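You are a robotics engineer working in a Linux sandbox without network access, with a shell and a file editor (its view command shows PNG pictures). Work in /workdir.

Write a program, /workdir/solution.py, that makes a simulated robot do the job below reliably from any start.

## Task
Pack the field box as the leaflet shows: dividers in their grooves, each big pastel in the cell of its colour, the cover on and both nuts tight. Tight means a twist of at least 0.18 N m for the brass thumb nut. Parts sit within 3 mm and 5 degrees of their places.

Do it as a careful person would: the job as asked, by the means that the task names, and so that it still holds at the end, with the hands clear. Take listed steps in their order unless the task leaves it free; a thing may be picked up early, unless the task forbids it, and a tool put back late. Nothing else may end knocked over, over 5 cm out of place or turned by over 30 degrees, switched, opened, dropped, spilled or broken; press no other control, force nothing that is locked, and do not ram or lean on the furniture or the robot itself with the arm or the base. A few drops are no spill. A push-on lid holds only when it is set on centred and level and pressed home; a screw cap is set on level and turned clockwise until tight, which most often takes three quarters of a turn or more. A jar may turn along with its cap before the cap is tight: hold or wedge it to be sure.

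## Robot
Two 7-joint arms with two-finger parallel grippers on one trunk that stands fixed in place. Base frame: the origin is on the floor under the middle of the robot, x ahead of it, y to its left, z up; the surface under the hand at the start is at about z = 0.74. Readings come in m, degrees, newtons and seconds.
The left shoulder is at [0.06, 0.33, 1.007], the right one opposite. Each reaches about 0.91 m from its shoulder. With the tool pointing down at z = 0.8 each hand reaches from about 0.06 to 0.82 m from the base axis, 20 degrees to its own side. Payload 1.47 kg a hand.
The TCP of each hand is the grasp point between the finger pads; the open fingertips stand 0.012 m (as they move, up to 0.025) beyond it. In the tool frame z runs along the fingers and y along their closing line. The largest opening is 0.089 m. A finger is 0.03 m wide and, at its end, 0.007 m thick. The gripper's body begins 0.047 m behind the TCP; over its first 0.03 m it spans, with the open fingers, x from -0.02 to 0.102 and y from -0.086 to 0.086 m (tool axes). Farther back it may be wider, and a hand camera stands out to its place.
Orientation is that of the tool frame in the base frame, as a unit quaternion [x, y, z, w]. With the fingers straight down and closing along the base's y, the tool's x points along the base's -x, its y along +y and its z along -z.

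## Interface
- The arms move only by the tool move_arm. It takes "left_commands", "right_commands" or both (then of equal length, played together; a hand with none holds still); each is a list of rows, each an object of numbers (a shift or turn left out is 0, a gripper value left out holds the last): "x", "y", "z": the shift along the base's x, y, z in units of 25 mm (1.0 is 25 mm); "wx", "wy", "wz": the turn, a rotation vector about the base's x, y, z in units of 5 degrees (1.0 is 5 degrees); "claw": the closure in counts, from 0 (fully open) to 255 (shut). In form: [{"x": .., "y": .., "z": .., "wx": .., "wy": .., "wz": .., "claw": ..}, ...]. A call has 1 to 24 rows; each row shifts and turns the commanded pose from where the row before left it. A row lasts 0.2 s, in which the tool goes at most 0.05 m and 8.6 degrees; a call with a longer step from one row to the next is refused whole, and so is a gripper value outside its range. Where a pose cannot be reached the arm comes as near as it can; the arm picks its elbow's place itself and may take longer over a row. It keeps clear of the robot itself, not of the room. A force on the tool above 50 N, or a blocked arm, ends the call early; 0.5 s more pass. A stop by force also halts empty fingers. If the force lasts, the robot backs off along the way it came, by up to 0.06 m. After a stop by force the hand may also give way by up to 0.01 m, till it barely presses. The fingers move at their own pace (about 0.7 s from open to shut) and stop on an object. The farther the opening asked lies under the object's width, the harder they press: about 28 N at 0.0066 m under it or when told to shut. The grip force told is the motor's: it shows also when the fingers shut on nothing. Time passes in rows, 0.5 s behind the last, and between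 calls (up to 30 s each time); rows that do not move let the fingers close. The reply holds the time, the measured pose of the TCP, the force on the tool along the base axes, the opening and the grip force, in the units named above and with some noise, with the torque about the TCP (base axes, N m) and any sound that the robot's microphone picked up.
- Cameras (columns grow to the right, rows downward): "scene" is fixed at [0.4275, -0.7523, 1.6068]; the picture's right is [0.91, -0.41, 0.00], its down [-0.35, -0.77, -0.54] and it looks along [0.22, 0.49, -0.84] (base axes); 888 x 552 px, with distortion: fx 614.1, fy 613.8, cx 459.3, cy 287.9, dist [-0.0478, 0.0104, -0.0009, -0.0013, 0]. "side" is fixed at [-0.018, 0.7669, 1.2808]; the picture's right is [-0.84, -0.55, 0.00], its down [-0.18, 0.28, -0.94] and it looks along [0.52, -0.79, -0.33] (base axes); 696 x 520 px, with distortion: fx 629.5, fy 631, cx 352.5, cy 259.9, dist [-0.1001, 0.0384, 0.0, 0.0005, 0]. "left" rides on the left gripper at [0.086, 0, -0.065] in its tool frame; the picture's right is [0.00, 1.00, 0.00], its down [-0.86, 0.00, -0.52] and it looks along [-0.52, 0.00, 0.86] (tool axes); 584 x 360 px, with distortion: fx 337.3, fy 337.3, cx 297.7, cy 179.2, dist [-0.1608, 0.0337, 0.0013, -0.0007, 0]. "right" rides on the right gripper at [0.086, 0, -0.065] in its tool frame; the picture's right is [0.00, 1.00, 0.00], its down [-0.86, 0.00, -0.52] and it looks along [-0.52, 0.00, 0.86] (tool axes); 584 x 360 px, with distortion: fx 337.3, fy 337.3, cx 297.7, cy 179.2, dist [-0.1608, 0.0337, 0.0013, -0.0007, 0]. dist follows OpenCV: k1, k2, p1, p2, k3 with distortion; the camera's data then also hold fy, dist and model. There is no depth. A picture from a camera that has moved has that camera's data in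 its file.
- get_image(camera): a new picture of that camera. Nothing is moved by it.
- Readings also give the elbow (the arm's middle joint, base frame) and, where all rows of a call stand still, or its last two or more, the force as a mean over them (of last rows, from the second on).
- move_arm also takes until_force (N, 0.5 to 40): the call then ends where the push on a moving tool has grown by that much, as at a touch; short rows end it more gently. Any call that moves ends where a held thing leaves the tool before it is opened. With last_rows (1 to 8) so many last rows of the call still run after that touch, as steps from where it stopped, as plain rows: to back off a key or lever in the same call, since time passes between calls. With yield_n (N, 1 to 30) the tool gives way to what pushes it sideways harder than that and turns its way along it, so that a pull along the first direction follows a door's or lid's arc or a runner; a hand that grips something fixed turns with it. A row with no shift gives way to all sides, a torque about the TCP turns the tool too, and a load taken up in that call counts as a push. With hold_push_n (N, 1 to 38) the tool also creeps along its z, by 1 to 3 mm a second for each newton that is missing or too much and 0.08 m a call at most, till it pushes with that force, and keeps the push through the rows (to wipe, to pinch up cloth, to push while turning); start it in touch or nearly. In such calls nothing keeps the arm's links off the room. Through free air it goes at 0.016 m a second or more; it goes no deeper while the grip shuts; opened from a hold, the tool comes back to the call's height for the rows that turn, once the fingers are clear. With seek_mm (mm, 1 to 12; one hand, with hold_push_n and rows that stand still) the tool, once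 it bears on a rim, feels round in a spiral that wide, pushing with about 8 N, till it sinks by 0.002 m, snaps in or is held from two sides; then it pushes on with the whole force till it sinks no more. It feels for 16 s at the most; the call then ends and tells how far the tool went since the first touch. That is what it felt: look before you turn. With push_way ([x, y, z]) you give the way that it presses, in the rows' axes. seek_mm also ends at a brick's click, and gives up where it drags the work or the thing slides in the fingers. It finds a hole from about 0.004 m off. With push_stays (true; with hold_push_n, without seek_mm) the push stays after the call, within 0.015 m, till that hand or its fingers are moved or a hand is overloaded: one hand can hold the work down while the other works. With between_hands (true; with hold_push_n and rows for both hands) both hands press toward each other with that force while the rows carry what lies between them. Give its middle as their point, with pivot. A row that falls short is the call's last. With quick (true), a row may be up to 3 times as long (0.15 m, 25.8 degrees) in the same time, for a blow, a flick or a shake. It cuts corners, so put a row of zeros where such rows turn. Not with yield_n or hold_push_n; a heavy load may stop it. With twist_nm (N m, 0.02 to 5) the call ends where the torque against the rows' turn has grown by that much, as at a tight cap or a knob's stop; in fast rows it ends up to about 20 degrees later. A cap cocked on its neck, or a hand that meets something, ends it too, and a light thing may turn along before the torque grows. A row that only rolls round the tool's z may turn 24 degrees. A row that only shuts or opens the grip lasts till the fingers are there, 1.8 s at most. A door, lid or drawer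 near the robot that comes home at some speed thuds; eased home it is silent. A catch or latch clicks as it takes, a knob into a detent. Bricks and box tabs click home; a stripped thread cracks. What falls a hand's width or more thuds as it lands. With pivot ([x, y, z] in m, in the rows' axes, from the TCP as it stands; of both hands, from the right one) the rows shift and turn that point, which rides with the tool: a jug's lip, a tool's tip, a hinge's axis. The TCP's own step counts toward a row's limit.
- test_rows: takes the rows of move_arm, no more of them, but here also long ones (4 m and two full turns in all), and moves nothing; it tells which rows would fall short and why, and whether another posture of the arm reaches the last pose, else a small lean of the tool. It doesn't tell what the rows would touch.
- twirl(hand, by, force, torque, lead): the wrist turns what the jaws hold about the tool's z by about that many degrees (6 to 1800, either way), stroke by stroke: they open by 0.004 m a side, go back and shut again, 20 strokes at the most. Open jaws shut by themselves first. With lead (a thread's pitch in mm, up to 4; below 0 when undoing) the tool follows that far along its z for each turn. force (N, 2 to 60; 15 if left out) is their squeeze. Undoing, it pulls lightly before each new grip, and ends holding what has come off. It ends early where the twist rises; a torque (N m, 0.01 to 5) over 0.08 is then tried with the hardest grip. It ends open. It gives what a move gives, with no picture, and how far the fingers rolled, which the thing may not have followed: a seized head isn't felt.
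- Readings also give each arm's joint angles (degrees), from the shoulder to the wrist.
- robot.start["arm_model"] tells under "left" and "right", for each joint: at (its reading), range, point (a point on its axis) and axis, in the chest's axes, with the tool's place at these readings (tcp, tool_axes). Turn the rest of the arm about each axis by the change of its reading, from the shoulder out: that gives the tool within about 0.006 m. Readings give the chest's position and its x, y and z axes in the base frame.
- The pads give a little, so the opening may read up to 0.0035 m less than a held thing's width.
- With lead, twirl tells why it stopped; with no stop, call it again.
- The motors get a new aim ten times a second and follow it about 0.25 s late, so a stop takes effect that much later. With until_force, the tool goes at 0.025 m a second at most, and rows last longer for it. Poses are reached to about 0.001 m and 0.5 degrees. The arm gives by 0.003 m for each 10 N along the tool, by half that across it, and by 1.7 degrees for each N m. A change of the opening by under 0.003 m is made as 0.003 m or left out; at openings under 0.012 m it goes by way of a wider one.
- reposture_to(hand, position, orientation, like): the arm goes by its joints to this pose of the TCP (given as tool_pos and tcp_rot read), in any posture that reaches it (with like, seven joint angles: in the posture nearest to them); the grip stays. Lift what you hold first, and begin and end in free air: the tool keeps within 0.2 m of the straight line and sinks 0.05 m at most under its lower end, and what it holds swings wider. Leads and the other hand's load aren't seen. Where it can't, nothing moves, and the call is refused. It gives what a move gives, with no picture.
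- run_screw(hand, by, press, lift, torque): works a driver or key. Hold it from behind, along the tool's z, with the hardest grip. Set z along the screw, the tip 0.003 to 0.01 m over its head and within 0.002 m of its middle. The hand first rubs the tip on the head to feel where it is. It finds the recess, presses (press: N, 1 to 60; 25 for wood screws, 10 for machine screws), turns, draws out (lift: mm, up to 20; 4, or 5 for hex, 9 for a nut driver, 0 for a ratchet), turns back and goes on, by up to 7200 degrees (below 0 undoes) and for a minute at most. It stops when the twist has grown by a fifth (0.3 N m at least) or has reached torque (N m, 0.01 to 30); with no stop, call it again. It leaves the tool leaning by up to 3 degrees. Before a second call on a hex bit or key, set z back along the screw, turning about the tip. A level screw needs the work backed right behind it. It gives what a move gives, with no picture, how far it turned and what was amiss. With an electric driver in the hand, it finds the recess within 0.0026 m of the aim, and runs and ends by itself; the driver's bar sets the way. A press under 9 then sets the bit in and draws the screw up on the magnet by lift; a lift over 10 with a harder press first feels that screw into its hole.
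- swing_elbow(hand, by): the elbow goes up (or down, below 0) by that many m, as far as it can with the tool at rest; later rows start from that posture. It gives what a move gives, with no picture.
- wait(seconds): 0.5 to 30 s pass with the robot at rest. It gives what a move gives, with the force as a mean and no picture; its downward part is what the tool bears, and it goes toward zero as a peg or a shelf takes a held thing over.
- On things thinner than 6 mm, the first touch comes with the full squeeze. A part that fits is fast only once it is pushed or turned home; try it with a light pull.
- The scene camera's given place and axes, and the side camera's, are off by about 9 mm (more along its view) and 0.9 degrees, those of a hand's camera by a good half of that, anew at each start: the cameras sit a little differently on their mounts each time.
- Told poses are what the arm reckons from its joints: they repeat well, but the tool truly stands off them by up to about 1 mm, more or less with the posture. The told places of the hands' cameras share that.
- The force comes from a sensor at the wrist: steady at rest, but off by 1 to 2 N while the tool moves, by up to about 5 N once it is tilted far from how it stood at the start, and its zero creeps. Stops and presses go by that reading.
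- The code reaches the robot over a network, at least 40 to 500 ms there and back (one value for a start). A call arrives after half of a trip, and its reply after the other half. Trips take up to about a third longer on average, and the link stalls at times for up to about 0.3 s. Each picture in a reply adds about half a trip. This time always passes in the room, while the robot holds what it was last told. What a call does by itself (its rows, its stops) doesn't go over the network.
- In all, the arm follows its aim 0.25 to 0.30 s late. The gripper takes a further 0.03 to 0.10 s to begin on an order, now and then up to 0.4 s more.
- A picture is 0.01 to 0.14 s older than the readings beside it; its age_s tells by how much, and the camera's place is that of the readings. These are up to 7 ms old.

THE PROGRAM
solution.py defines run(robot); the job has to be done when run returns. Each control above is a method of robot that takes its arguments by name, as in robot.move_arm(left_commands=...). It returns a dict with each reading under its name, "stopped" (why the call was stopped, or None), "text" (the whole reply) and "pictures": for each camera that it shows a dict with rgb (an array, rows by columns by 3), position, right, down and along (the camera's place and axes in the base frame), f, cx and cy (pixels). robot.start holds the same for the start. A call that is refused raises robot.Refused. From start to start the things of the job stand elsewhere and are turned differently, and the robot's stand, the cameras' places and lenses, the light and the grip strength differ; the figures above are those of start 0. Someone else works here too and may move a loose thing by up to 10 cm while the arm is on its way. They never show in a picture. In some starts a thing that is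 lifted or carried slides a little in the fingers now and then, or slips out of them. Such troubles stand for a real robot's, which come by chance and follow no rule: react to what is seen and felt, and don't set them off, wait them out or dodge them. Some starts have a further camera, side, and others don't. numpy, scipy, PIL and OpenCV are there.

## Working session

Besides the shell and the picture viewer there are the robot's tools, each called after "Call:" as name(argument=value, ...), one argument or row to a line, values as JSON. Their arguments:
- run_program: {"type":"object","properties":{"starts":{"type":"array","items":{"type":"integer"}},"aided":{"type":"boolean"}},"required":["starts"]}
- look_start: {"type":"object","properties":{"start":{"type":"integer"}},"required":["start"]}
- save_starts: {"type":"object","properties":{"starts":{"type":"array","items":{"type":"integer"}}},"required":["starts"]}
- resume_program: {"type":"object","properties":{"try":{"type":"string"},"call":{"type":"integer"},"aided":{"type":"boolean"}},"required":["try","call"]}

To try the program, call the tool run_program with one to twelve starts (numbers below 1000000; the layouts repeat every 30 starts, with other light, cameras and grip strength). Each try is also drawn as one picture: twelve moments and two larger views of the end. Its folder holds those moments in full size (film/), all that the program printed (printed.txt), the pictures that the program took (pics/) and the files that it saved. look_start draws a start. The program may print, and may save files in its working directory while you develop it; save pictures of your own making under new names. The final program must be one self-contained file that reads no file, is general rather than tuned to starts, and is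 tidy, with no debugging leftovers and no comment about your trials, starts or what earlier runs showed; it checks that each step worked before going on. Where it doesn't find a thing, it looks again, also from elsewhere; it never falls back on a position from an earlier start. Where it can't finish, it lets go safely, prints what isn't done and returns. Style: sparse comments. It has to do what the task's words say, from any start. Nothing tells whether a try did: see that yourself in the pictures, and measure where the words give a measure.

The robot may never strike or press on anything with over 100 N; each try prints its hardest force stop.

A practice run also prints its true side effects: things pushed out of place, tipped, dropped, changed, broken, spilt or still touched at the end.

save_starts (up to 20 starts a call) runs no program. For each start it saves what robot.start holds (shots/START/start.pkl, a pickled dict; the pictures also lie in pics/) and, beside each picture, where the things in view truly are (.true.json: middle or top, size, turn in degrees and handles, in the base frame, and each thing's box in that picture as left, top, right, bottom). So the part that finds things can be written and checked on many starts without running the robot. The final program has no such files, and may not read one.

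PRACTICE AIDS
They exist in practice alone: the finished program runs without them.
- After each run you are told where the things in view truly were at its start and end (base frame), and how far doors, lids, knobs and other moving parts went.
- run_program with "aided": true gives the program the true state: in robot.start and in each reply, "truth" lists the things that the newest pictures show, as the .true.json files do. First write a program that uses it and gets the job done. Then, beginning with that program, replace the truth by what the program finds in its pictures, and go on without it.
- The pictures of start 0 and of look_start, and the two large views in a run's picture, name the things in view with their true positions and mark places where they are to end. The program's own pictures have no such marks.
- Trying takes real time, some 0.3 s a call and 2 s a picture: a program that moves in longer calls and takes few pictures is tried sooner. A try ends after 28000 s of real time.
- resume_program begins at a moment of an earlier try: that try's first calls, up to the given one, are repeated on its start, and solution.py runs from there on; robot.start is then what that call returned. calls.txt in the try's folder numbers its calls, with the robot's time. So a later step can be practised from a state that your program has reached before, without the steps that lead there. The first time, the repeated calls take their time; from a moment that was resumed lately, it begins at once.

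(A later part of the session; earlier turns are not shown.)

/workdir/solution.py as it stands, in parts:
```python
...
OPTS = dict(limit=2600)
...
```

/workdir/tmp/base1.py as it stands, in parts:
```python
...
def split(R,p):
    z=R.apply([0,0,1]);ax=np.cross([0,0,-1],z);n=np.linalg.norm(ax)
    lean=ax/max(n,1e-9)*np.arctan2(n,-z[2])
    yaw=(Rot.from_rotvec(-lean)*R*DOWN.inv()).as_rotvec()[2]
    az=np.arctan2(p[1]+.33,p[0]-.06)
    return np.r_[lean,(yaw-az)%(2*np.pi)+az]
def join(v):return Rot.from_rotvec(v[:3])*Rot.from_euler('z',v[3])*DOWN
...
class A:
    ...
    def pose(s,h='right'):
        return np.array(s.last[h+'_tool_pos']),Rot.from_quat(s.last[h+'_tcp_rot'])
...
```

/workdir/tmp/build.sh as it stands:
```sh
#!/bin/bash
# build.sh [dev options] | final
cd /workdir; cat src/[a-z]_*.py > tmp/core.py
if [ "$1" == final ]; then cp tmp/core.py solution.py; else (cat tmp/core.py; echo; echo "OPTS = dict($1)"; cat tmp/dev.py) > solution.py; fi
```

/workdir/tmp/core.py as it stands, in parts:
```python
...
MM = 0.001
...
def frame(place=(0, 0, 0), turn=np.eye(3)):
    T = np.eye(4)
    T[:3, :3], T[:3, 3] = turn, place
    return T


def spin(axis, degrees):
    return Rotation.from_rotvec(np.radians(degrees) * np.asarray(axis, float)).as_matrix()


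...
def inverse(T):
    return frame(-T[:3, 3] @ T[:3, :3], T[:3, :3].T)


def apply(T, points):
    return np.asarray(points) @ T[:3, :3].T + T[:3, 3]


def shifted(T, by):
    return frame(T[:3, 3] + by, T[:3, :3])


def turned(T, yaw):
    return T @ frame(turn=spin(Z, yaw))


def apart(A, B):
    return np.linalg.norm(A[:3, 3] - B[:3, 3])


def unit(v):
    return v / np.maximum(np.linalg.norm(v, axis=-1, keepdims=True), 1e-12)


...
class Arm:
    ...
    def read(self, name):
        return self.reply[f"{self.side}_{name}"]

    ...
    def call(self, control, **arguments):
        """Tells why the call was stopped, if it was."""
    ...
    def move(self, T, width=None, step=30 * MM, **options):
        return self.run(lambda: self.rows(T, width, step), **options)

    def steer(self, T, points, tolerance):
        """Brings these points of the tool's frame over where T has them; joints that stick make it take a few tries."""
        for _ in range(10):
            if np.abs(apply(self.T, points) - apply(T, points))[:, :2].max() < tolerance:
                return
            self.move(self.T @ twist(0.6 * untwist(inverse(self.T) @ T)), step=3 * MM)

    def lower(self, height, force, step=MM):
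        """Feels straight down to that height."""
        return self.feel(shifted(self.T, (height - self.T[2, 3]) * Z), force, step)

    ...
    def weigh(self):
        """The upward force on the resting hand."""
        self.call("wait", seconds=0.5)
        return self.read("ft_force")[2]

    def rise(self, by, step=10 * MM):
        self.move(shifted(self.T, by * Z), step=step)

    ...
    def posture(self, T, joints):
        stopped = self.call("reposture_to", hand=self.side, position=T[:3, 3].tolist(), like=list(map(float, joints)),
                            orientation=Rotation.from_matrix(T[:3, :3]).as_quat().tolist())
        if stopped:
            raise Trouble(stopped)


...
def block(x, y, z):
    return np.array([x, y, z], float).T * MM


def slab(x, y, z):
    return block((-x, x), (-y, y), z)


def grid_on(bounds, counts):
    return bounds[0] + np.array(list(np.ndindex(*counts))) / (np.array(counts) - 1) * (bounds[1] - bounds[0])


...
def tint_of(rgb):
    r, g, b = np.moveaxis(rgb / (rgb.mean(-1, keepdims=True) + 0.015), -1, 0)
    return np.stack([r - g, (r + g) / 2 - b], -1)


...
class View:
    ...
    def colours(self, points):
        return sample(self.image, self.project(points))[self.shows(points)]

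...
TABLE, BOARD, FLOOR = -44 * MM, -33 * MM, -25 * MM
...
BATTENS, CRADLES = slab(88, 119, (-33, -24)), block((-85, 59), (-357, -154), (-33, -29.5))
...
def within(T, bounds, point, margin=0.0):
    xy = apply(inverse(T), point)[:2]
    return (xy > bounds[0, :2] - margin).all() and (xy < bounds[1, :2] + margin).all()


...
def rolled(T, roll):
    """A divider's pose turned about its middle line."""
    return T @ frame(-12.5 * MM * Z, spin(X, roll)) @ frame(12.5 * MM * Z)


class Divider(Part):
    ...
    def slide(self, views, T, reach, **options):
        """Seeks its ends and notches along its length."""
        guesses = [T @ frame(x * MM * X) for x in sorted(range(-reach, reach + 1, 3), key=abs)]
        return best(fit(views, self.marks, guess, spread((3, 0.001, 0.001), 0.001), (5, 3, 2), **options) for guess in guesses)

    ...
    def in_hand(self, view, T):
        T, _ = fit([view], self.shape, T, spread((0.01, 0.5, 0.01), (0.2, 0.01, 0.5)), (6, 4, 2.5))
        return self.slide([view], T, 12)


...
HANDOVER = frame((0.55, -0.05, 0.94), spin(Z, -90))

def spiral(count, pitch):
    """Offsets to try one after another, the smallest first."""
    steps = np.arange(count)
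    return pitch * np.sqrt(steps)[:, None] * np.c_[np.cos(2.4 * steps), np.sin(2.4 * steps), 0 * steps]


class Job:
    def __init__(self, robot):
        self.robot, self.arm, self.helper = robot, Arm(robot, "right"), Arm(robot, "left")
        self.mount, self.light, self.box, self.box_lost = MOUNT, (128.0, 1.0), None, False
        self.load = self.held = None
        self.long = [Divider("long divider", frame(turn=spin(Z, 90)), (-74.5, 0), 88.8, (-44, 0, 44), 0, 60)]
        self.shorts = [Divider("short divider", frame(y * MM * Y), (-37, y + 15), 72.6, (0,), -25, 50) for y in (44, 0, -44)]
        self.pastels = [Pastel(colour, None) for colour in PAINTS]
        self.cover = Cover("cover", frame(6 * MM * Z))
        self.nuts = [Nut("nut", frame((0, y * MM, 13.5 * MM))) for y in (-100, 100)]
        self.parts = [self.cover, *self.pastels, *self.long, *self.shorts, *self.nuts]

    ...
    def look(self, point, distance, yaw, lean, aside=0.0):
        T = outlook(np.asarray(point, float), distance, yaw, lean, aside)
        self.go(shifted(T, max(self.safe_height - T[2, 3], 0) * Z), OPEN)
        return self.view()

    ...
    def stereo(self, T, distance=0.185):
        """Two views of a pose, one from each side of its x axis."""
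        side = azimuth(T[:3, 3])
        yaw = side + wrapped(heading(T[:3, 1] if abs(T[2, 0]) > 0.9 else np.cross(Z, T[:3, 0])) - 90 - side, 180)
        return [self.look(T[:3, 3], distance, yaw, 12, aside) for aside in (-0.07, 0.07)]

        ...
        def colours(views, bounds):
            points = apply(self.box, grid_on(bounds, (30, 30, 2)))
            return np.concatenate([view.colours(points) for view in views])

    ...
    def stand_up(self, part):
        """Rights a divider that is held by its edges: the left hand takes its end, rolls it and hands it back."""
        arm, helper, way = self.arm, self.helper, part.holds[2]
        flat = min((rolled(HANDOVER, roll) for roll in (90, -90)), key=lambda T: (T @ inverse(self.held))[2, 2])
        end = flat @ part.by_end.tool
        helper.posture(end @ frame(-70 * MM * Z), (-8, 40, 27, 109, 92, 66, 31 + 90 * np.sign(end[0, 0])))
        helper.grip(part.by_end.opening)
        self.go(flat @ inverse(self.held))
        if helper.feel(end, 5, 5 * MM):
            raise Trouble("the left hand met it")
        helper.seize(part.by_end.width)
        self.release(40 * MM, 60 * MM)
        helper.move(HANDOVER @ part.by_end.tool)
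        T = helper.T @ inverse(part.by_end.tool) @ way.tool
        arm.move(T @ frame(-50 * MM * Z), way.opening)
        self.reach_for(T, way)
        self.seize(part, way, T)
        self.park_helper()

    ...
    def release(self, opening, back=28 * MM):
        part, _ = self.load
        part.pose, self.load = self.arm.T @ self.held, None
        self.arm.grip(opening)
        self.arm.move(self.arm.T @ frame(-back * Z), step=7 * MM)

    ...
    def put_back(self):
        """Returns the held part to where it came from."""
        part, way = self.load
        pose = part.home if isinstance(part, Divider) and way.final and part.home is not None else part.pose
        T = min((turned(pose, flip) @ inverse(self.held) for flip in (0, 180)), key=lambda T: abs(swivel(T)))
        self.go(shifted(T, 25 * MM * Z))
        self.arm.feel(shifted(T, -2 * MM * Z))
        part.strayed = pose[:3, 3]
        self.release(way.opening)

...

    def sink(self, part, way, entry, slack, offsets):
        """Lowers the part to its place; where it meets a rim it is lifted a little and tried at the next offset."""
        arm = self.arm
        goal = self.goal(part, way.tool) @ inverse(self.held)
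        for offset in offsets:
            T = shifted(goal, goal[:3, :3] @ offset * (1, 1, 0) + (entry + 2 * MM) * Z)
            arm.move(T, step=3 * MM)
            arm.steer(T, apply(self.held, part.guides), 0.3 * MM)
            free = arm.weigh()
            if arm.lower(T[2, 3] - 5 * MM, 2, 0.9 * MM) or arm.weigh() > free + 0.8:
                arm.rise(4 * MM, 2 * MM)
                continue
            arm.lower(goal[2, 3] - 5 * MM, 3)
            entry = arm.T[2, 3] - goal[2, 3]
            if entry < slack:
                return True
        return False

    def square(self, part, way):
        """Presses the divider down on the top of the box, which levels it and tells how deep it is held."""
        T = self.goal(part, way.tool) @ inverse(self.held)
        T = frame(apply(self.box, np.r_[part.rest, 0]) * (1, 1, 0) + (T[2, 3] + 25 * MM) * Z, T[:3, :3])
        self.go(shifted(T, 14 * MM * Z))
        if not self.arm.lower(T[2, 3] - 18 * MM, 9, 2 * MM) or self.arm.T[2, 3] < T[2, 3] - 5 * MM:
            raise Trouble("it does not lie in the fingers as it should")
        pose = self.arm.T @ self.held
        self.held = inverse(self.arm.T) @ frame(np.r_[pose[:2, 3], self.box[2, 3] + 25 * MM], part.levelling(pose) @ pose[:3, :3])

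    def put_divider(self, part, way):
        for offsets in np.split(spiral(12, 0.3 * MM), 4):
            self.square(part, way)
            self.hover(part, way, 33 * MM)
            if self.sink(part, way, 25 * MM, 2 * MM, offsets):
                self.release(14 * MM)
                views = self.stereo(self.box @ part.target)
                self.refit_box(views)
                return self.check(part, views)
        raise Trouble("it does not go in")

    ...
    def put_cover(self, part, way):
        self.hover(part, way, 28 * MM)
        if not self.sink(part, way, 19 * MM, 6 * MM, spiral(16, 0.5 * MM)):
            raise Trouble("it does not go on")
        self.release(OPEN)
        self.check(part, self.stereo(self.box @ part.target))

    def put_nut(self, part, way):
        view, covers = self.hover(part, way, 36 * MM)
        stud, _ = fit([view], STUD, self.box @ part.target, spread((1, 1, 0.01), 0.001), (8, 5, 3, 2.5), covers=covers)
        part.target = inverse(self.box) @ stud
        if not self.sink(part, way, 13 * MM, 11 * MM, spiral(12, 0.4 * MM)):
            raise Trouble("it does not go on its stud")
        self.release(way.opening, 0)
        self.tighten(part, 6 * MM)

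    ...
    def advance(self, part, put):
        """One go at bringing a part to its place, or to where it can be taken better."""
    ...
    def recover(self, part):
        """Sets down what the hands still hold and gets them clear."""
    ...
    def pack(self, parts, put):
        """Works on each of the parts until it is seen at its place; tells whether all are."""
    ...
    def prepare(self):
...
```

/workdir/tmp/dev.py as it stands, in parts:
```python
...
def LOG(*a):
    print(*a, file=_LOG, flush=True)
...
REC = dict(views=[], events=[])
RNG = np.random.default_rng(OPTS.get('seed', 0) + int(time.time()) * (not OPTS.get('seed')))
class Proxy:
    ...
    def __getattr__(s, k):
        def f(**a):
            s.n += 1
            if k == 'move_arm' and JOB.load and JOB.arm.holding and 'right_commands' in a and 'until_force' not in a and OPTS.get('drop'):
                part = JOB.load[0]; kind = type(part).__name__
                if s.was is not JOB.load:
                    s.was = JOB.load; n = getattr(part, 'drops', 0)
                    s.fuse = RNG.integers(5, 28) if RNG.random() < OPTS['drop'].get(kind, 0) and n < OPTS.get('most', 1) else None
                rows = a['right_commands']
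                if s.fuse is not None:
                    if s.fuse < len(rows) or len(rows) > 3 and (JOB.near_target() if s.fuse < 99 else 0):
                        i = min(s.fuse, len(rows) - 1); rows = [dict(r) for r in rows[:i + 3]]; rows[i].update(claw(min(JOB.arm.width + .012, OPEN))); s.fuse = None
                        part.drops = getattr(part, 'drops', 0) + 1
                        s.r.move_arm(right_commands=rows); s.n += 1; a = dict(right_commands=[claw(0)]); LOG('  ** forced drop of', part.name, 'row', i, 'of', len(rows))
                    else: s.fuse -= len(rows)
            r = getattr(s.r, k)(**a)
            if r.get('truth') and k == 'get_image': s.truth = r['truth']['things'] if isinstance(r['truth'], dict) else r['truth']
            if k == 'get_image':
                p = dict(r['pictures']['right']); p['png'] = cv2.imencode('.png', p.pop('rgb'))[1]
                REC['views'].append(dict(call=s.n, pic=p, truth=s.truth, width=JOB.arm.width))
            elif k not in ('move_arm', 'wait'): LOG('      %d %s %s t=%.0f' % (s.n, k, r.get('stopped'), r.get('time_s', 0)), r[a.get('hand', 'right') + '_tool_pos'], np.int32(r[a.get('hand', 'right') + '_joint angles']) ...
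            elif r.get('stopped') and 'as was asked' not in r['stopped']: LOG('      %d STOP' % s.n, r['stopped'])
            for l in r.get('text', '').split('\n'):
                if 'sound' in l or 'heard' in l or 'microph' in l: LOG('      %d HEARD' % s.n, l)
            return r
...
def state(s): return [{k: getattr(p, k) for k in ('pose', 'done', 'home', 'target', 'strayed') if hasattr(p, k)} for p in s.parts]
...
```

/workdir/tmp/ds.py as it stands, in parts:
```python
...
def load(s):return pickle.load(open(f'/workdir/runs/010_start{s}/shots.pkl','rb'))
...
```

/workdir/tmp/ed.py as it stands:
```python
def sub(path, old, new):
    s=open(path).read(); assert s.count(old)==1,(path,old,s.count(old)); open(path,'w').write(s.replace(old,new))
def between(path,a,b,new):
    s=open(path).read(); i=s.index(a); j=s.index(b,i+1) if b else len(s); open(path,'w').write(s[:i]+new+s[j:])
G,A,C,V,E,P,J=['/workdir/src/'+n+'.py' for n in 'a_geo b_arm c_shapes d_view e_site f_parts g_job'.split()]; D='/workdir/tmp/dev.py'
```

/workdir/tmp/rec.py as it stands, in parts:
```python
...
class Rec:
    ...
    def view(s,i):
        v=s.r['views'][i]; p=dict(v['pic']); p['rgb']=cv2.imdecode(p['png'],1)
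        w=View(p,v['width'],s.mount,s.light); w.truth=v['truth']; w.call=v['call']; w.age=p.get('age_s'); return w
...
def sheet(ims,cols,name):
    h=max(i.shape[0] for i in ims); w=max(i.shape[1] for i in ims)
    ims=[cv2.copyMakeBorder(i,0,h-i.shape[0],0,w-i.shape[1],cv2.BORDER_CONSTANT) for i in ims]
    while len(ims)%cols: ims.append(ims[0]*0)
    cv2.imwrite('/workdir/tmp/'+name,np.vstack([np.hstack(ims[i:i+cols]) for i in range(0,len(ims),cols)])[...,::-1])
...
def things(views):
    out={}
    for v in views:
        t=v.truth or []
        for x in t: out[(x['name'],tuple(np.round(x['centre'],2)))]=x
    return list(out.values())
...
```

```bash
cd /workdir/tmp; cat > u1.py <<'E'
from rec import *
for run in ('019_start1','019_start7','020_start4'):
    R=Rec(run)
    for i,e in enumerate(R.events):
        if e['kind']=='sight' and e['n']>=2:
            vs=[R.view(k) for k in range(e['view']-e['n']+1,e['view']+1)]
            th=[t for t in things(vs) if e['name'] in t['name'] and 'yaw' in t]
            loose=[t for t in th if not (within(R.box,slab(20,60,(0,1)),np.array(t['centre'])) and t['tilt']<3 and t['centre'][2]<.775)]
            print(run,i,e['name'][:5],e['view'],e['n'],e['radius'],np.round(e['centre'][:2],3),[(t['centre'],t['yaw'],t['tilt']) for t in loose if np.linalg.norm(t['centre'][:2]-e['centre'][:2])<e['radius']+.01])
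E
python u1.py | cut -c1-200
```

```text
019_start1 1 long  14 3 0.17 [ 0.597 -0.2  ] [([0.59, -0.196, 0.761], -106.0, 90)]
019_start1 2 long  16 2 0.03 [ 0.655 -0.209] []
019_start1 3 long  18 2 0.03 [ 0.661 -0.242] []
019_start1 4 long  20 2 0.03 [ 0.66  -0.199] []
019_start1 6 long  22 2 0.03 [ 0.66  -0.199] []
019_start1 7 long  24 2 0.03 [ 0.661 -0.154] []
019_start1 8 long  26 2 0.03 [ 0.648 -0.179] []
019_start1 9 long  28 2 0.03 [ 0.664 -0.22 ] []
019_start1 10 long  30 2 0.03 [ 0.667 -0.222] []
019_start1 11 long  32 2 0.03 [ 0.66  -0.199] []
019_start1 12 long  34 2 0.03 [ 0.669 -0.158] []
019_start1 13 long  36 2 0.03 [ 0.648 -0.177] []
019_start1 14 long  38 2 0.03 [ 0.661 -0.245] []
019_start1 15 long  40 2 0.03 [ 0.647 -0.22 ] []
019_start1 16 long  42 2 0.03 [ 0.659 -0.177] []
019_start1 17 long  44 2 0.03 [ 0.66  -0.242] []
019_start1 18 long  46 2 0.03 [ 0.668 -0.184] []
019_start1 19 long  48 2 0.03 [ 0.671 -0.203] []
019_start1 20 long  50 2 0.03 [ 0.648 -0.17 ] []
019_start1 21 long  52 2 0.03 [ 0.668 -0.142] []
019_start1 22 long  54 2 0.03 [ 0.664 -0.178] []
019_start1 23 long  56 2 0.03 [ 0.661 -0.198] []
019_start1 24 long  58 2 0.03 [ 0.658 -0.161] []
019_start1 26 long  61 2 0.03 [ 0.65  -0.178] []
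019_start1 27 long  63 2 0.03 [ 0.672 -0.183] []
019_start1 28 long  65 2 0.03 [ 0.658 -0.158] []
019_start1 29 long  67 2 0.03 [ 0.647 -0.187] []
019_start1 30 long  69 2 0.03 [ 0.661 -0.241] []
019_start1 31 long  71 2 0.03 [ 0.668 -0.186] []
019_start1 32 long  73 2 0.03 [ 0.648 -0.167] []
019_start1 33 long  75 2 0.03 [ 0.672 -0.178] []
019_start1 34 long  77 2 0.03 [ 0.657 -0.201] []
019_start1 35 long  79 2 0.03 [ 0.66  -0.199] []
019_start1 36 long  81 2 0.03 [ 0.661 -0.242] []
019_start1 37 long  83 2 0.03 [ 0.652 -0.197] []
019_start1 38 long  85 2 0.03 [ 0.66  -0.188] []
019_start1 39 long  87 2 0.03 [ 0.669 -0.148] []
019_start7 1 long  14 3 0.17 [ 0.546 -0.25 ] [([0.561, -0.253, 0.761], -108.0, 101)]
019_start7 2 long  16 2 0.03 [ 0.572 -0.256] [([0.561, -0.253, 0.761], -108.0, 101)]
019_start7 4 long  19 2 0.03 [ 0.572 -0.256] [([0.55, -0.249, 0.761], -109.0, 90)]
019_start7 9 short 29 3 0.17 [ 0.623 -0.19 ] [([0.626, -0.19, 0.797], 180.0, 1)]
019_start7 10 short 31 2 0.03 [ 0.756 -0.261] []
019_start7 11 short 33 2 0.03 [ 0.753 -0.281] []
019_start7 12 short 35 2 0.03 [ 0.76  -0.249] []
019_start7 13 short 37 2 0.03 [ 0.752 -0.203] []
019_start7 14 short 39 2 0.03 [ 0.761 -0.241] []
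019_start7 15 short 41 2 0.03 [ 0.756 -0.278] []
019_start7 17 short 43 2 0.03 [ 0.756 -0.285] []
019_start7 18 short 45 2 0.03 [ 0.764 -0.232] []
019_start7 19 short 47 2 0.03 [ 0.772 -0.278] []
019_start7 20 short 49 2 0.03 [ 0.771 -0.243] []
019_start7 21 short 51 2 0.03 [ 0.771 -0.278] []
019_start7 22 short 53 2 0.03 [ 0.772 -0.224] []
019_start7 23 short 55 2 0.03 [ 0.775 -0.211] []
019_start7 25 short 57 2 0.03 [ 0.76  -0.218] []
019_start7 26 short 59 2 0.03 [ 0.761 -0.246] []
019_start7 27 short 61 2 0.03 [ 0.761 -0.201] []
019_start7 28 short 63 2 0.03 [ 0.76  -0.171] []
019_start7 30 short 65 2 0.03 [ 0.774 -0.183] []
019_start7 31 short 67 2 0.03 [ 0.772 -0.206] []
019_start7 32 short 69 2 0.03 [ 0.774 -0.271] []
019_start7 33 short 71 2 0.03 [ 0.756 -0.237] []
019_start7 34 short 73 2 0.03 [ 0.761 -0.29 ] []
019_start7 35 short 75 2 0.03 [ 0.766 -0.255] []
019_start7 36 short 77 2 0.03 [ 0.771 -0.277] []
019_start7 38 short 79 2 0.03 [ 0.772 -0.277] []
019_start7 39 short 81 2 0.03 [ 0.77  -0.253] []
019_start7 40 short 83 2 0.03 [ 0.771 -0.278] []
019_start7 43 short 89 3 0.17 [ 0.623 -0.234] [([0.626, -0.19, 0.797], 180.0, 1), ([0.612, -0.246, 0.787], -4.0, 90)]
019_start7 44 short 91 2 0.03 [ 0.763 -0.27 ] []
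019_start7 45 short 93 2 0.03 [ 0.787 -0.282] []
019_start7 46 short 95 2 0.03 [ 0.771 -0.268] []
019_start7 47 short 97 2 0.03 [ 0.758 -0.258] []
019_start7 48 short 99 2 0.03 [ 0.759 -0.284] []
019_start7 49 short 101 2 0.03 [ 0.772 -0.25 ] []
019_start7 50 short 103 2 0.03 [ 0.773 -0.23 ] []
020_start4 8 short 23 2 0.03 [0.614 0.06 ] [([0.613, 0.059, 0.763], -90.0, 0)]
020_start4 14 short 30 2 0.03 [0.614 0.06 ] [([0.613, 0.059, 0.763], -90.0, 0)]
020_start4 16 short 33 2 0.03 [0.612 0.059] [([0.612, 0.059, 0.764], -90.0, 9)]
020_start4 18 short 36 2 0.03 [ 0.561 -0.08 ] [([0.573, -0.088, 0.753], -120.0, 90)]
020_start4 19 short 38 2 0.03 [ 0.584 -0.095] [([0.573, -0.088, 0.753], -120.0, 90)]
020_start4 25 short 45 2 0.03 [0.613 0.06 ] [([0.613, 0.058, 0.763], -89.0, 0)]
020_start4 33 short 61 3 0.17 [ 0.588 -0.085] [([0.664, -0.059, 0.753], 177.0, 90)]
020_start4 34 short 63 2 0.03 [ 0.665 -0.047] [([0.664, -0.059, 0.753], 177.0, 90)]
020_start4 36 short 65 2 0.03 [ 0.665 -0.047] [([0.664, -0.059, 0.753], 177.0, 90)]
020_start4 38 short 69 3 0.17 [ 0.562 -0.05 ] [([0.581, 0.013, 0.758], 68.0, 83)]
020_start4 39 short 71 2 0.03 [ 0.603 -0.211] []
020_start4 40 short 71 2 0.13 [ 0.603 -0.211] []
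020_start4 41 short 73 2 0.03 [ 0.731 -0.199] []
020_start4 42 short 75 2 0.03 [ 0.719 -0.173] []
020_start4 43 short 77 2 0.03 [ 0.715 -0.193] []
020_start4 44 short 79 2 0.03 [ 0.724 -0.219] []
020_start4 45 short 81 2 0.03 [ 0.724 -0.209] []
020_start4 46 short 83 2 0.03 [ 0.73  -0.186] []
020_start4 47 short 85 2 0.03 [ 0.711 -0.213] []
020_start4 48 short 85 2 0.13 [ 0.711 -0.213] []
020_start4 49 short 87 2 0.03 [ 0.777 -0.121] []
020_start4 50 short 89 2 0.03 [ 0.805 -0.165] []
020_start4 51 short 91 2 0.03 [ 0.808 -0.188] []
020_start4 52 short 93 2 0.03 [ 0.809 -0.213] []
020_start4 53 short 95 2 0.03 [ 0.809 -0.171] []
020_start4 54 short 97 2 0.03 [ 0.809 -0.193] []
020_start4 55 short 99 2 0.03 [ 0.808 -0.16 ] []
020_start4 56 short 101 2 0.03 [ 0.809 -0.223] []
020_start4 57 short 103 2 0.03 [ 0.809 -0.171] []
020_start4 58 short 105 2 0.03 [ 0.809 -0.207] []
020_start4 60 short 107 2 0.03 [ 0.809 -0.198] []
020_start4 61 short 109 2 0.03 [ 0.809 -0.24 ] []
020_start4 62 short 111 2 0.03 [ 0.809 -0.205] []
020_start4 63 short 113 2 0.03 [ 0.809 -0.168] []
020_start4 64 short 115 2 0.03 [ 0.809 -0.215] []
```

```bash
cd /workdir/tmp; cat > u2.py <<'E'
from rec import *
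ims=[]
for run,ks in (('019_start1',(12,13,14)),('019_start7',(87,88,89)),('020_start4',(67,68,69))):
    R=Rec(run)
    for k in ks: ims.append(np.uint8(R.view(k).rgb))
sheet(ims,3,'a.png')
E
python u2.py
```

```text
(no output)
```

View /workdir/tmp/a.png

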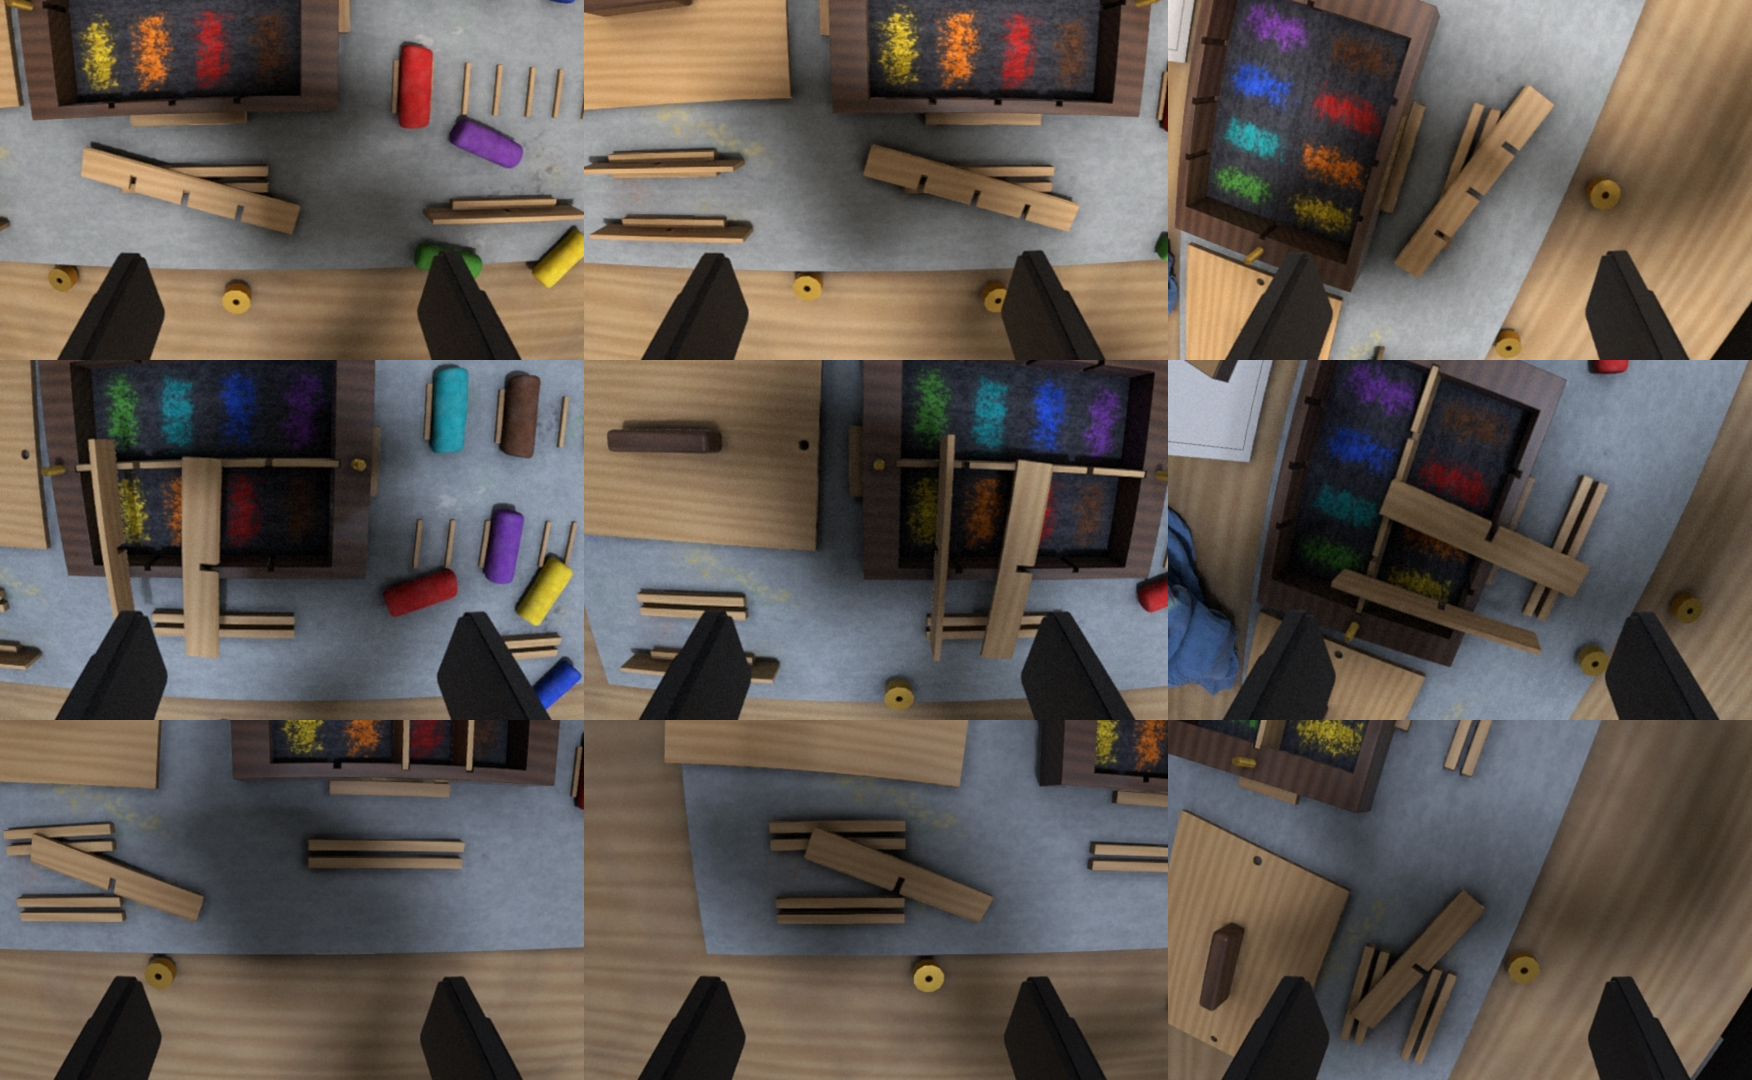

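```bash
cd /workdir/tmp; cat > u3.py <<'E'
from rec import *
def stat(v,pts):
    c=v.colours(pts)
    if len(c)<5: return '      -      '
    t=v.light[1]*tint_of(c/v.light[0]); m=np.median(t,0); 
    return '%5.2f %5.2f L%.2f'%(m[0],m[1],np.median((c/v.light[0]).mean(1)))
for run,ks in (('019_start1',(12,13,14)),('019_start7',(27,28,29,87,88,89)),('020_start4',(35,36,62,63,67,68,69)),('020_start3',(20,21,22,23,24))):
    R=Rec(run)
    for k in ks:
        v=R.view(k); out=[]
        out.append('rim '+stat(v,apply(R.box,grid_on(block((-60,60),(90,108),(0,0)),(9,4,2)))))
        out.append('rim2 '+stat(v,apply(R.box,grid_on(block((-60,60),(-108,-90),(0,0)),(9,4,2)))))
        out.append('wall '+stat(v,apply(R.box,grid_on(block((-79,-79),(-100,100),(-20,-3)),(2,9,4)))))
        out.append('board '+stat(v,apply(R.box,grid_on(block((-210,-95),(-150,150),(-33,-33)),(9,9,2)))))
        out.append('table '+stat(v,apply(R.box,grid_on(block((-260,-225),(-150,150),(-44,-44)),(9,9,2)))))
        for t in things([v]):
            if 'divider' in t['name'] and 'yaw' in t and (t['tilt']>45 or t['centre'][2]>.79):
                half=60
                T=frame(t['centre'],spin(Z,t['yaw']))
                out.append('div%d '%t['tilt']+stat(v,apply(T,grid_on(block((-half,half),(-8,8),(2,2)) if t['tilt']>45 else block((-half,half),(0,0),(-9,9)),(9,4,4)))))
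        print(run[4:],k,' | '.join(out))
E
python u3.py; python - <<'E'
import pickle
r=pickle.load(open('/workdir/runs/020_start4/rec.pkl','rb'))
print([t for t in r['views'][68]['truth']])
import cv2; print(cv2.__version__)
E
```

```text
start1 12 rim  0.35  0.37 L0.48 | rim2  0.23  0.22 L0.48 | wall  0.26  0.30 L0.44 | board -0.03 -0.02 L0.85 | table  0.24  0.40 L0.73 | div90  0.25  0.41 L1.03
start1 13 rim  0.26  0.26 L0.51 | rim2  0.30  0.29 L0.62 | wall  0.21  0.21 L0.63 | board -0.03 -0.01 L0.78 | table  0.24  0.40 L0.92 | div90  0.30  0.50 L0.57
start1 14 rim  0.35  0.38 L0.48 | rim2  0.28  0.27 L0.63 | wall  0.15  0.19 L0.37 | board -0.03 -0.02 L0.97 | table  0.24  0.40 L0.91 | div90  0.31  0.50 L0.67
start7 27 rim  0.30  0.27 L0.56 | rim2  0.23  0.19 L0.64 | wall  0.25  0.25 L0.32 | board -0.03 -0.04 L0.76 | table  0.24  0.39 L0.85 | div1  0.36  0.54 L0.59
start7 28 rim  0.25  0.22 L0.42 | rim2       -       | wall  0.22  0.17 L0.66 | board -0.04 -0.05 L0.85 | table  0.25  0.41 L0.68 | div1  0.35  0.55 L0.37
start7 29 rim  0.37  0.37 L0.26 | rim2       -       | wall  0.14  0.08 L0.79 | board -0.04 -0.05 L0.97 | table  0.25  0.39 L0.79 | div1  0.36  0.55 L0.62
start7 87 rim  0.33  0.32 L0.56 | rim2  0.28  0.26 L0.42 | wall  0.26  0.26 L0.47 | board -0.04 -0.05 L0.94 | table  0.25  0.38 L0.79 | div1  0.39  0.58 L0.64 | div90  0.27  0.43 L1.15
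start7 88 rim  0.32  0.30 L0.26 | rim2  0.28  0.26 L0.66 | wall  0.24  0.21 L0.62 | board -0.04 -0.05 L0.91 | table  0.25  0.40 L0.76 | div1  0.34  0.51 L0.54 | div90  0.29  0.44 L0.90
start7 89 rim  0.36  0.37 L0.23 | rim2  0.15  0.11 L0.85 | wall  0.22  0.16 L0.62 | board -0.04 -0.06 L1.01 | table  0.26  0.42 L0.65 | div1  0.38  0.58 L0.53 | div90  0.32  0.51 L0.68
start4 35 rim  0.33  0.33 L0.37 | rim2  0.33  0.35 L0.52 | wall  0.26  0.27 L0.28 | board -0.02  0.00 L0.67 | table  0.25  0.39 L0.97 | div90  0.27  0.41 L0.99
start4 36 rim       -       | rim2       -       | wall  0.28  0.24 L0.33 | board -0.03 -0.03 L1.00 | table  0.28  0.46 L0.48 | div90  0.31  0.48 L0.96
start4 62 rim  0.37  0.38 L0.24 | rim2       -       | wall  0.28  0.26 L0.25 | board -0.02 -0.01 L0.72 | table  0.24  0.39 L0.87 | div90  0.33  0.52 L0.48
start4 63 rim  0.25  0.23 L0.52 | rim2       -       | wall  0.23  0.20 L0.58 | board -0.03 -0.03 L0.85 | table  0.15  0.24 L0.64 | div90  0.29  0.42 L0.77
start4 67 rim  0.28  0.26 L0.44 | rim2  0.32  0.32 L0.46 | wall  0.19  0.17 L0.50 | board -0.02 -0.02 L0.68 | table  0.25  0.40 L0.64 | div83  0.30  0.48 L0.94
start4 68 rim  0.29  0.26 L0.45 | rim2       -       | wall  0.25  0.25 L0.52 | board -0.03 -0.04 L0.90 | table  0.25  0.40 L0.72 | div83  0.34  0.53 L0.51
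start4 69 rim  0.36  0.36 L0.43 | rim2       -       | wall  0.21  0.19 L0.38 | board -0.03 -0.04 L0.80 | table  0.25  0.39 L0.67 | div83  0.35  0.54 L0.50
start3 20 rim  0.29  0.26 L0.28 | rim2       -       | wall  0.31  0.26 L0.30 | board -0.03 -0.03 L0.75 | table       -      
start3 21 rim       -       | rim2       -       | wall       -       | board -0.02 -0.02 L0.69 | table       -      
start3 22 rim       -       | rim2       -       | wall       -       | board -0.03 -0.02 L0.89 | table  0.28  0.45 L0.62
start3 23 rim       -       | rim2       -       | wall       -       | board -0.03 -0.03 L1.14 | table       -      
start3 24 rim  0.30  0.28 L0.55 | rim2  0.23  0.22 L0.47 | wall  0.31  0.29 L0.56 | board -0.02 -0.03 L0.92 | table       -       | div1  0.34  0.52 L0.46
[{'name': 'long divider', 'centre': [0.73, -0.2, 0.771], 'size': [0.178, 0.004, 0.025], 'yaw': 91.0, 'tilt': 0, 'foot_top_z': [0.759, 0.784]}, {'name': 'short divider', 'centre': [0.581, 0.013, 0.758], 'size': [0.146, 0.004, 0.025], 'yaw': 68.0, 'tilt': 83, 'foot_top_z': [0.751, 0.765]}, {'name': 'short divider', 'centre': [0.73, -0.2, 0.771], 'size': [0.146, 0.004, 0.025], 'yaw': -179.0, 'tilt': 0, 'foot_top_z': [0.759, 0.784]}, {'name': 'short divider', 'centre': [0.732, -0.244, 0.771], 'size': [0.146, 0.004, 0.025], 'yaw': 0.0, 'tilt': 0, 'foot_top_z': [0.759, 0.784]}, {'name': 'big yellow pastel', 'centre': [0.738, -0.496, 0.762], 'size': [0.06, 0.023, 0.02], 'yaw': 100.0, 'tilt': 7, 'foot_top_z': [0.75, 0.773]}, {'name': 'big orange pastel', 'centre': [0.75, -0.595, 0.756], 'size': [0.06, 0.023, 0.02], 'yaw': 40.0, 'tilt': 20, 'foot_top_z': [0.737, 0.776]}, {'name': 'big red pastel', 'centre': [0.668, -0.37, 0.761], 'size': [0.06, 0.022, 0.02], 'yaw': 0.0, 'tilt': 0, 'foot_top_z': [0.751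, 0.771]}, {'name': 'big brown pastel', 'centre': [0.768, -0.427, 0.761], 'size': [0.059, 0.023, 0.02], 'yaw': 0.0, 'tilt': 0, 'foot_top_z': [0.751, 0.771]}, {'name': 'big green pastel', 'centre': [0.611, -0.618, 0.75], 'size': [0.06, 0.023, 0.02], 'yaw': 176.0, 'tilt': 179, 'foot_top_z': [0.74, 0.76]}, {'name': 'big teal pastel', 'centre': [0.76, -0.343, 0.761], 'size': [0.059, 0.022, 0.02], 'yaw': 176.0, 'tilt': 0, 'foot_top_z': [0.751, 0.771]}, {'name': 'big blue pastel', 'centre': [0.478, -0.468, 0.75], 'size': [0.06, 0.023, 0.02], 'yaw': -95.0, 'tilt': 179, 'foot_top_z': [0.74, 0.76]}, {'name': 'big purple pastel', 'centre': [0.668, -0.427, 0.761], 'size': [0.059, 0.022, 0.02], 'yaw': 0.0, 'tilt': 0, 'foot_top_z': [0.751, 0.771]}, {'name': 'field box cover', 'centre': [0.738, 0.072, 0.767], 'size': [0.22, 0.158, 0.032], 'yaw': 84.0, 'tilt': 0, 'foot_top_z': [0.751, 0.783]}, {'name': 'brass thumb nut', 'centre': [0.493, -0.012, 0.747], 'size': [0.026, 0.026, 0.015], 'yaw': -42.0, 'tilt': 0, 'foot_top_z': [0.74, 0.755]}, {'name': 'brass thumb nut', 'centre': [0.444, -0.287, 0.747], 'size': [0.026, 0.026, 0.015], 'yaw': 129.0, 'tilt': 0, 'foot_top_z': [0.74, 0.755]}, {'name': 'packing board', 'centre': [0.673, -0.2, 0.749], 'size': [0.76, 0.32, 0.019], 'yaw': -90.0, 'tilt': 0, 'foot_top_z': [0.74, 0.759]}]
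4.12.0
```

```bash
cd /workdir/tmp; rm -rf src_v2; cp -r ../src src_v2; cat > e2.py <<'E'
from ed import *
sub(A,'''        """The upward force on the resting hand."""
        self.call("wait", seconds=0.5)
        return self.read("ft_force")[2]''','''        """The force on the resting hand."""
        self.call("wait", seconds=0.5)
        return np.array(self.read("ft_force"))''')
between(J,'    def sink(','    def square(','''    def sink(self, part, way, entry, slack, offsets):
        """Lowers the part to its place. Where it rubs, the aim gives way; where it meets a rim, the next offset is tried."""
        arm, offsets = self.arm, list(offsets)
        goal, free = self.goal(part, way.tool) @ inverse(self.held), arm.weigh()
        for _ in range(len(offsets) + 12):
            aim = shifted(goal, goal[:3, :3] @ offsets[0] * (1, 1, 0))
            T = shifted(aim, (entry + 2 * MM) * Z)
            arm.move(T, step=3 * MM)
            arm.steer(T, apply(self.held, part.guides), 0.3 * MM)
            if not arm.lower(T[2, 3] - 5 * MM, 2, 0.9 * MM) and arm.weigh()[2] < free[2] + 0.8:
                arm.lower(goal[2, 3] - 5 * MM, 3)
                height = arm.T[2, 3] - goal[2, 3]
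                if height < slack:
                    return True
                if height < entry - 3 * MM:
                    goal, entry, offsets = aim, height, list(spiral(8) * 0.3)
            push = (arm.weigh() - free) * (1, 1, 0)
            if np.linalg.norm(push) > 0.8:
                goal = shifted(goal, 0.5 * MM * unit(push))
            else:
                del offsets[0]
            arm.rise(4 * MM, 2 * MM)
            if not offsets:
                break
        return False

''')
between(J,'def spiral(','class Job','''def spiral(count):
    """Offsets to try one after another, about a millimetre apart and the smallest first."""
    steps = np.arange(count)
    return MM * np.sqrt(steps)[:, None] * np.c_[np.cos(2.4 * steps), np.sin(2.4 * steps), 0 * steps]


''')
sub(J,'np.split(spiral(12, 0.3 * MM), 4)','np.split(spiral(16) * (0.5, 0.25, 0), 4)')
sub(J,'spiral(16, 0.5 * MM)','spiral(16) * 0.5')
sub(J,'spiral(12, 0.4 * MM)','spiral(12) * 0.4')
sub(J,'(-37, y + 15), 72.6','(8, -90.5), 72.6')
sub(J,'T[2, 3] - 18 * MM, 9, 2 * MM)','T[2, 3] - 18 * MM, 12, 2 * MM)')
sub(J,'Presses the divider down on the top of the box','Presses the divider down on a wall of the box')
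sub(P,'''        return self.slide([view], T, 12)''','''        seen, agreement = self.slide([view], T, 12)
        return shifted(T, (seen - T)[:3, 3] / 2) if apart(seen, T) < 1.5 * MM else seen, agreement''')
sub(J,'''        end = flat @ part.by_end.tool
        helper.posture(end @ frame(-70 * MM * Z), (-8, 40, 27, 109, 92, 66, 31 + 90 * np.sign(end[0, 0])))
''','''        by_end = max((turned(part.by_end.tool, flip) for flip in (0, 180)), key=lambda tool: (flat @ tool)[0, 0])
        end = flat @ by_end
        helper.posture(end @ frame(-70 * MM * Z), (-68, 95, 81, 122, -3, 35, -6))
''')
sub(J,'''        helper.move(HANDOVER @ part.by_end.tool)
        T = helper.T @ inverse(part.by_end.tool) @ way.tool''','''        helper.move(HANDOVER @ by_end)
        T = helper.T @ inverse(by_end) @ way.tool''')
sub(J,'''        part.strayed = pose[:3, 3]
        self.release(way.opening)''','''        part.strayed = None if pose is getattr(part, "home", None) else pose[:3, 3]
        self.release(way.opening)''')
sub(D,"RNG.integers(5, 28)","RNG.integers(*OPTS.get('fuse', (3, 30)))")
E
python e2.py; cat > x_drop.py <<'E'
def work(s):
    s.prepare()
    parts = s.long + s.shorts; OPTS['drop'] = {}
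    n = RNG.choice([0, 1, 1, 2])
    s.pack(s.long[:n], s.put_divider); s.pack(s.shorts[:max(n - 1, 0)], s.put_divider)
    OPTS['drop'] = dict(Divider=1)
    for part in parts[n:]:
        try: s.advance(part, s.put_divider)
        except Trouble:
            with contextlib.suppress(Trouble): s.recover(part)
        if part.pose is not None or part.strayed is None: continue
        centre = np.r_[part.strayed[:2], s.box[2, 3] + BOARD]; th = {}
        for yaw, aside in ((0, -0.08), (0, 0.08), (-70, 0)):
            s.look(centre, 0.27, yaw, 15, aside)
            th.update({tuple(np.round(t['centre'], 2)): t for t in s.robot.truth if part.name in t['name'] and 'yaw' in t})
        mid = lambda T: apply(T, -.0125 * Z)
        known = [mid(p.pose) for p in parts if p.pose is not None and p.name == part.name]
        th = [t for t in th.values() if all(np.linalg.norm(t['centre'] - k) > .008 for k in known)]
        if not th: LOG('lost'); break
        t = min(th, key=lambda t: np.linalg.norm(t['centre'] - centre)); LOG('  truly', t, 'dropped at', part.strayed)
        T = rolled(frame(np.add(t['centre'], .0125 * Z), spin(Z, t['yaw'])), t['tilt'])
        e = dict(kind='drop', name=part.name, part=s.parts.index(part), truth=t, view=len(REC['views']) - 1, centre=centre, box=s.box, state=state(s), T=T)
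        part.pose = T
        s.stereo(T); REC['events'].append(e)
        if within(s.box, BATTENS, T[:3, 3], .02) or any(np.linalg.norm(mid(p.pose) - t['centre']) < .05 for p in parts if p is not part and p.pose is not None): break
Job.work = work
E
cd ..; bash tmp/build.sh "test='x_drop', fuse=(2,22)"
```

```text
(no output)
```

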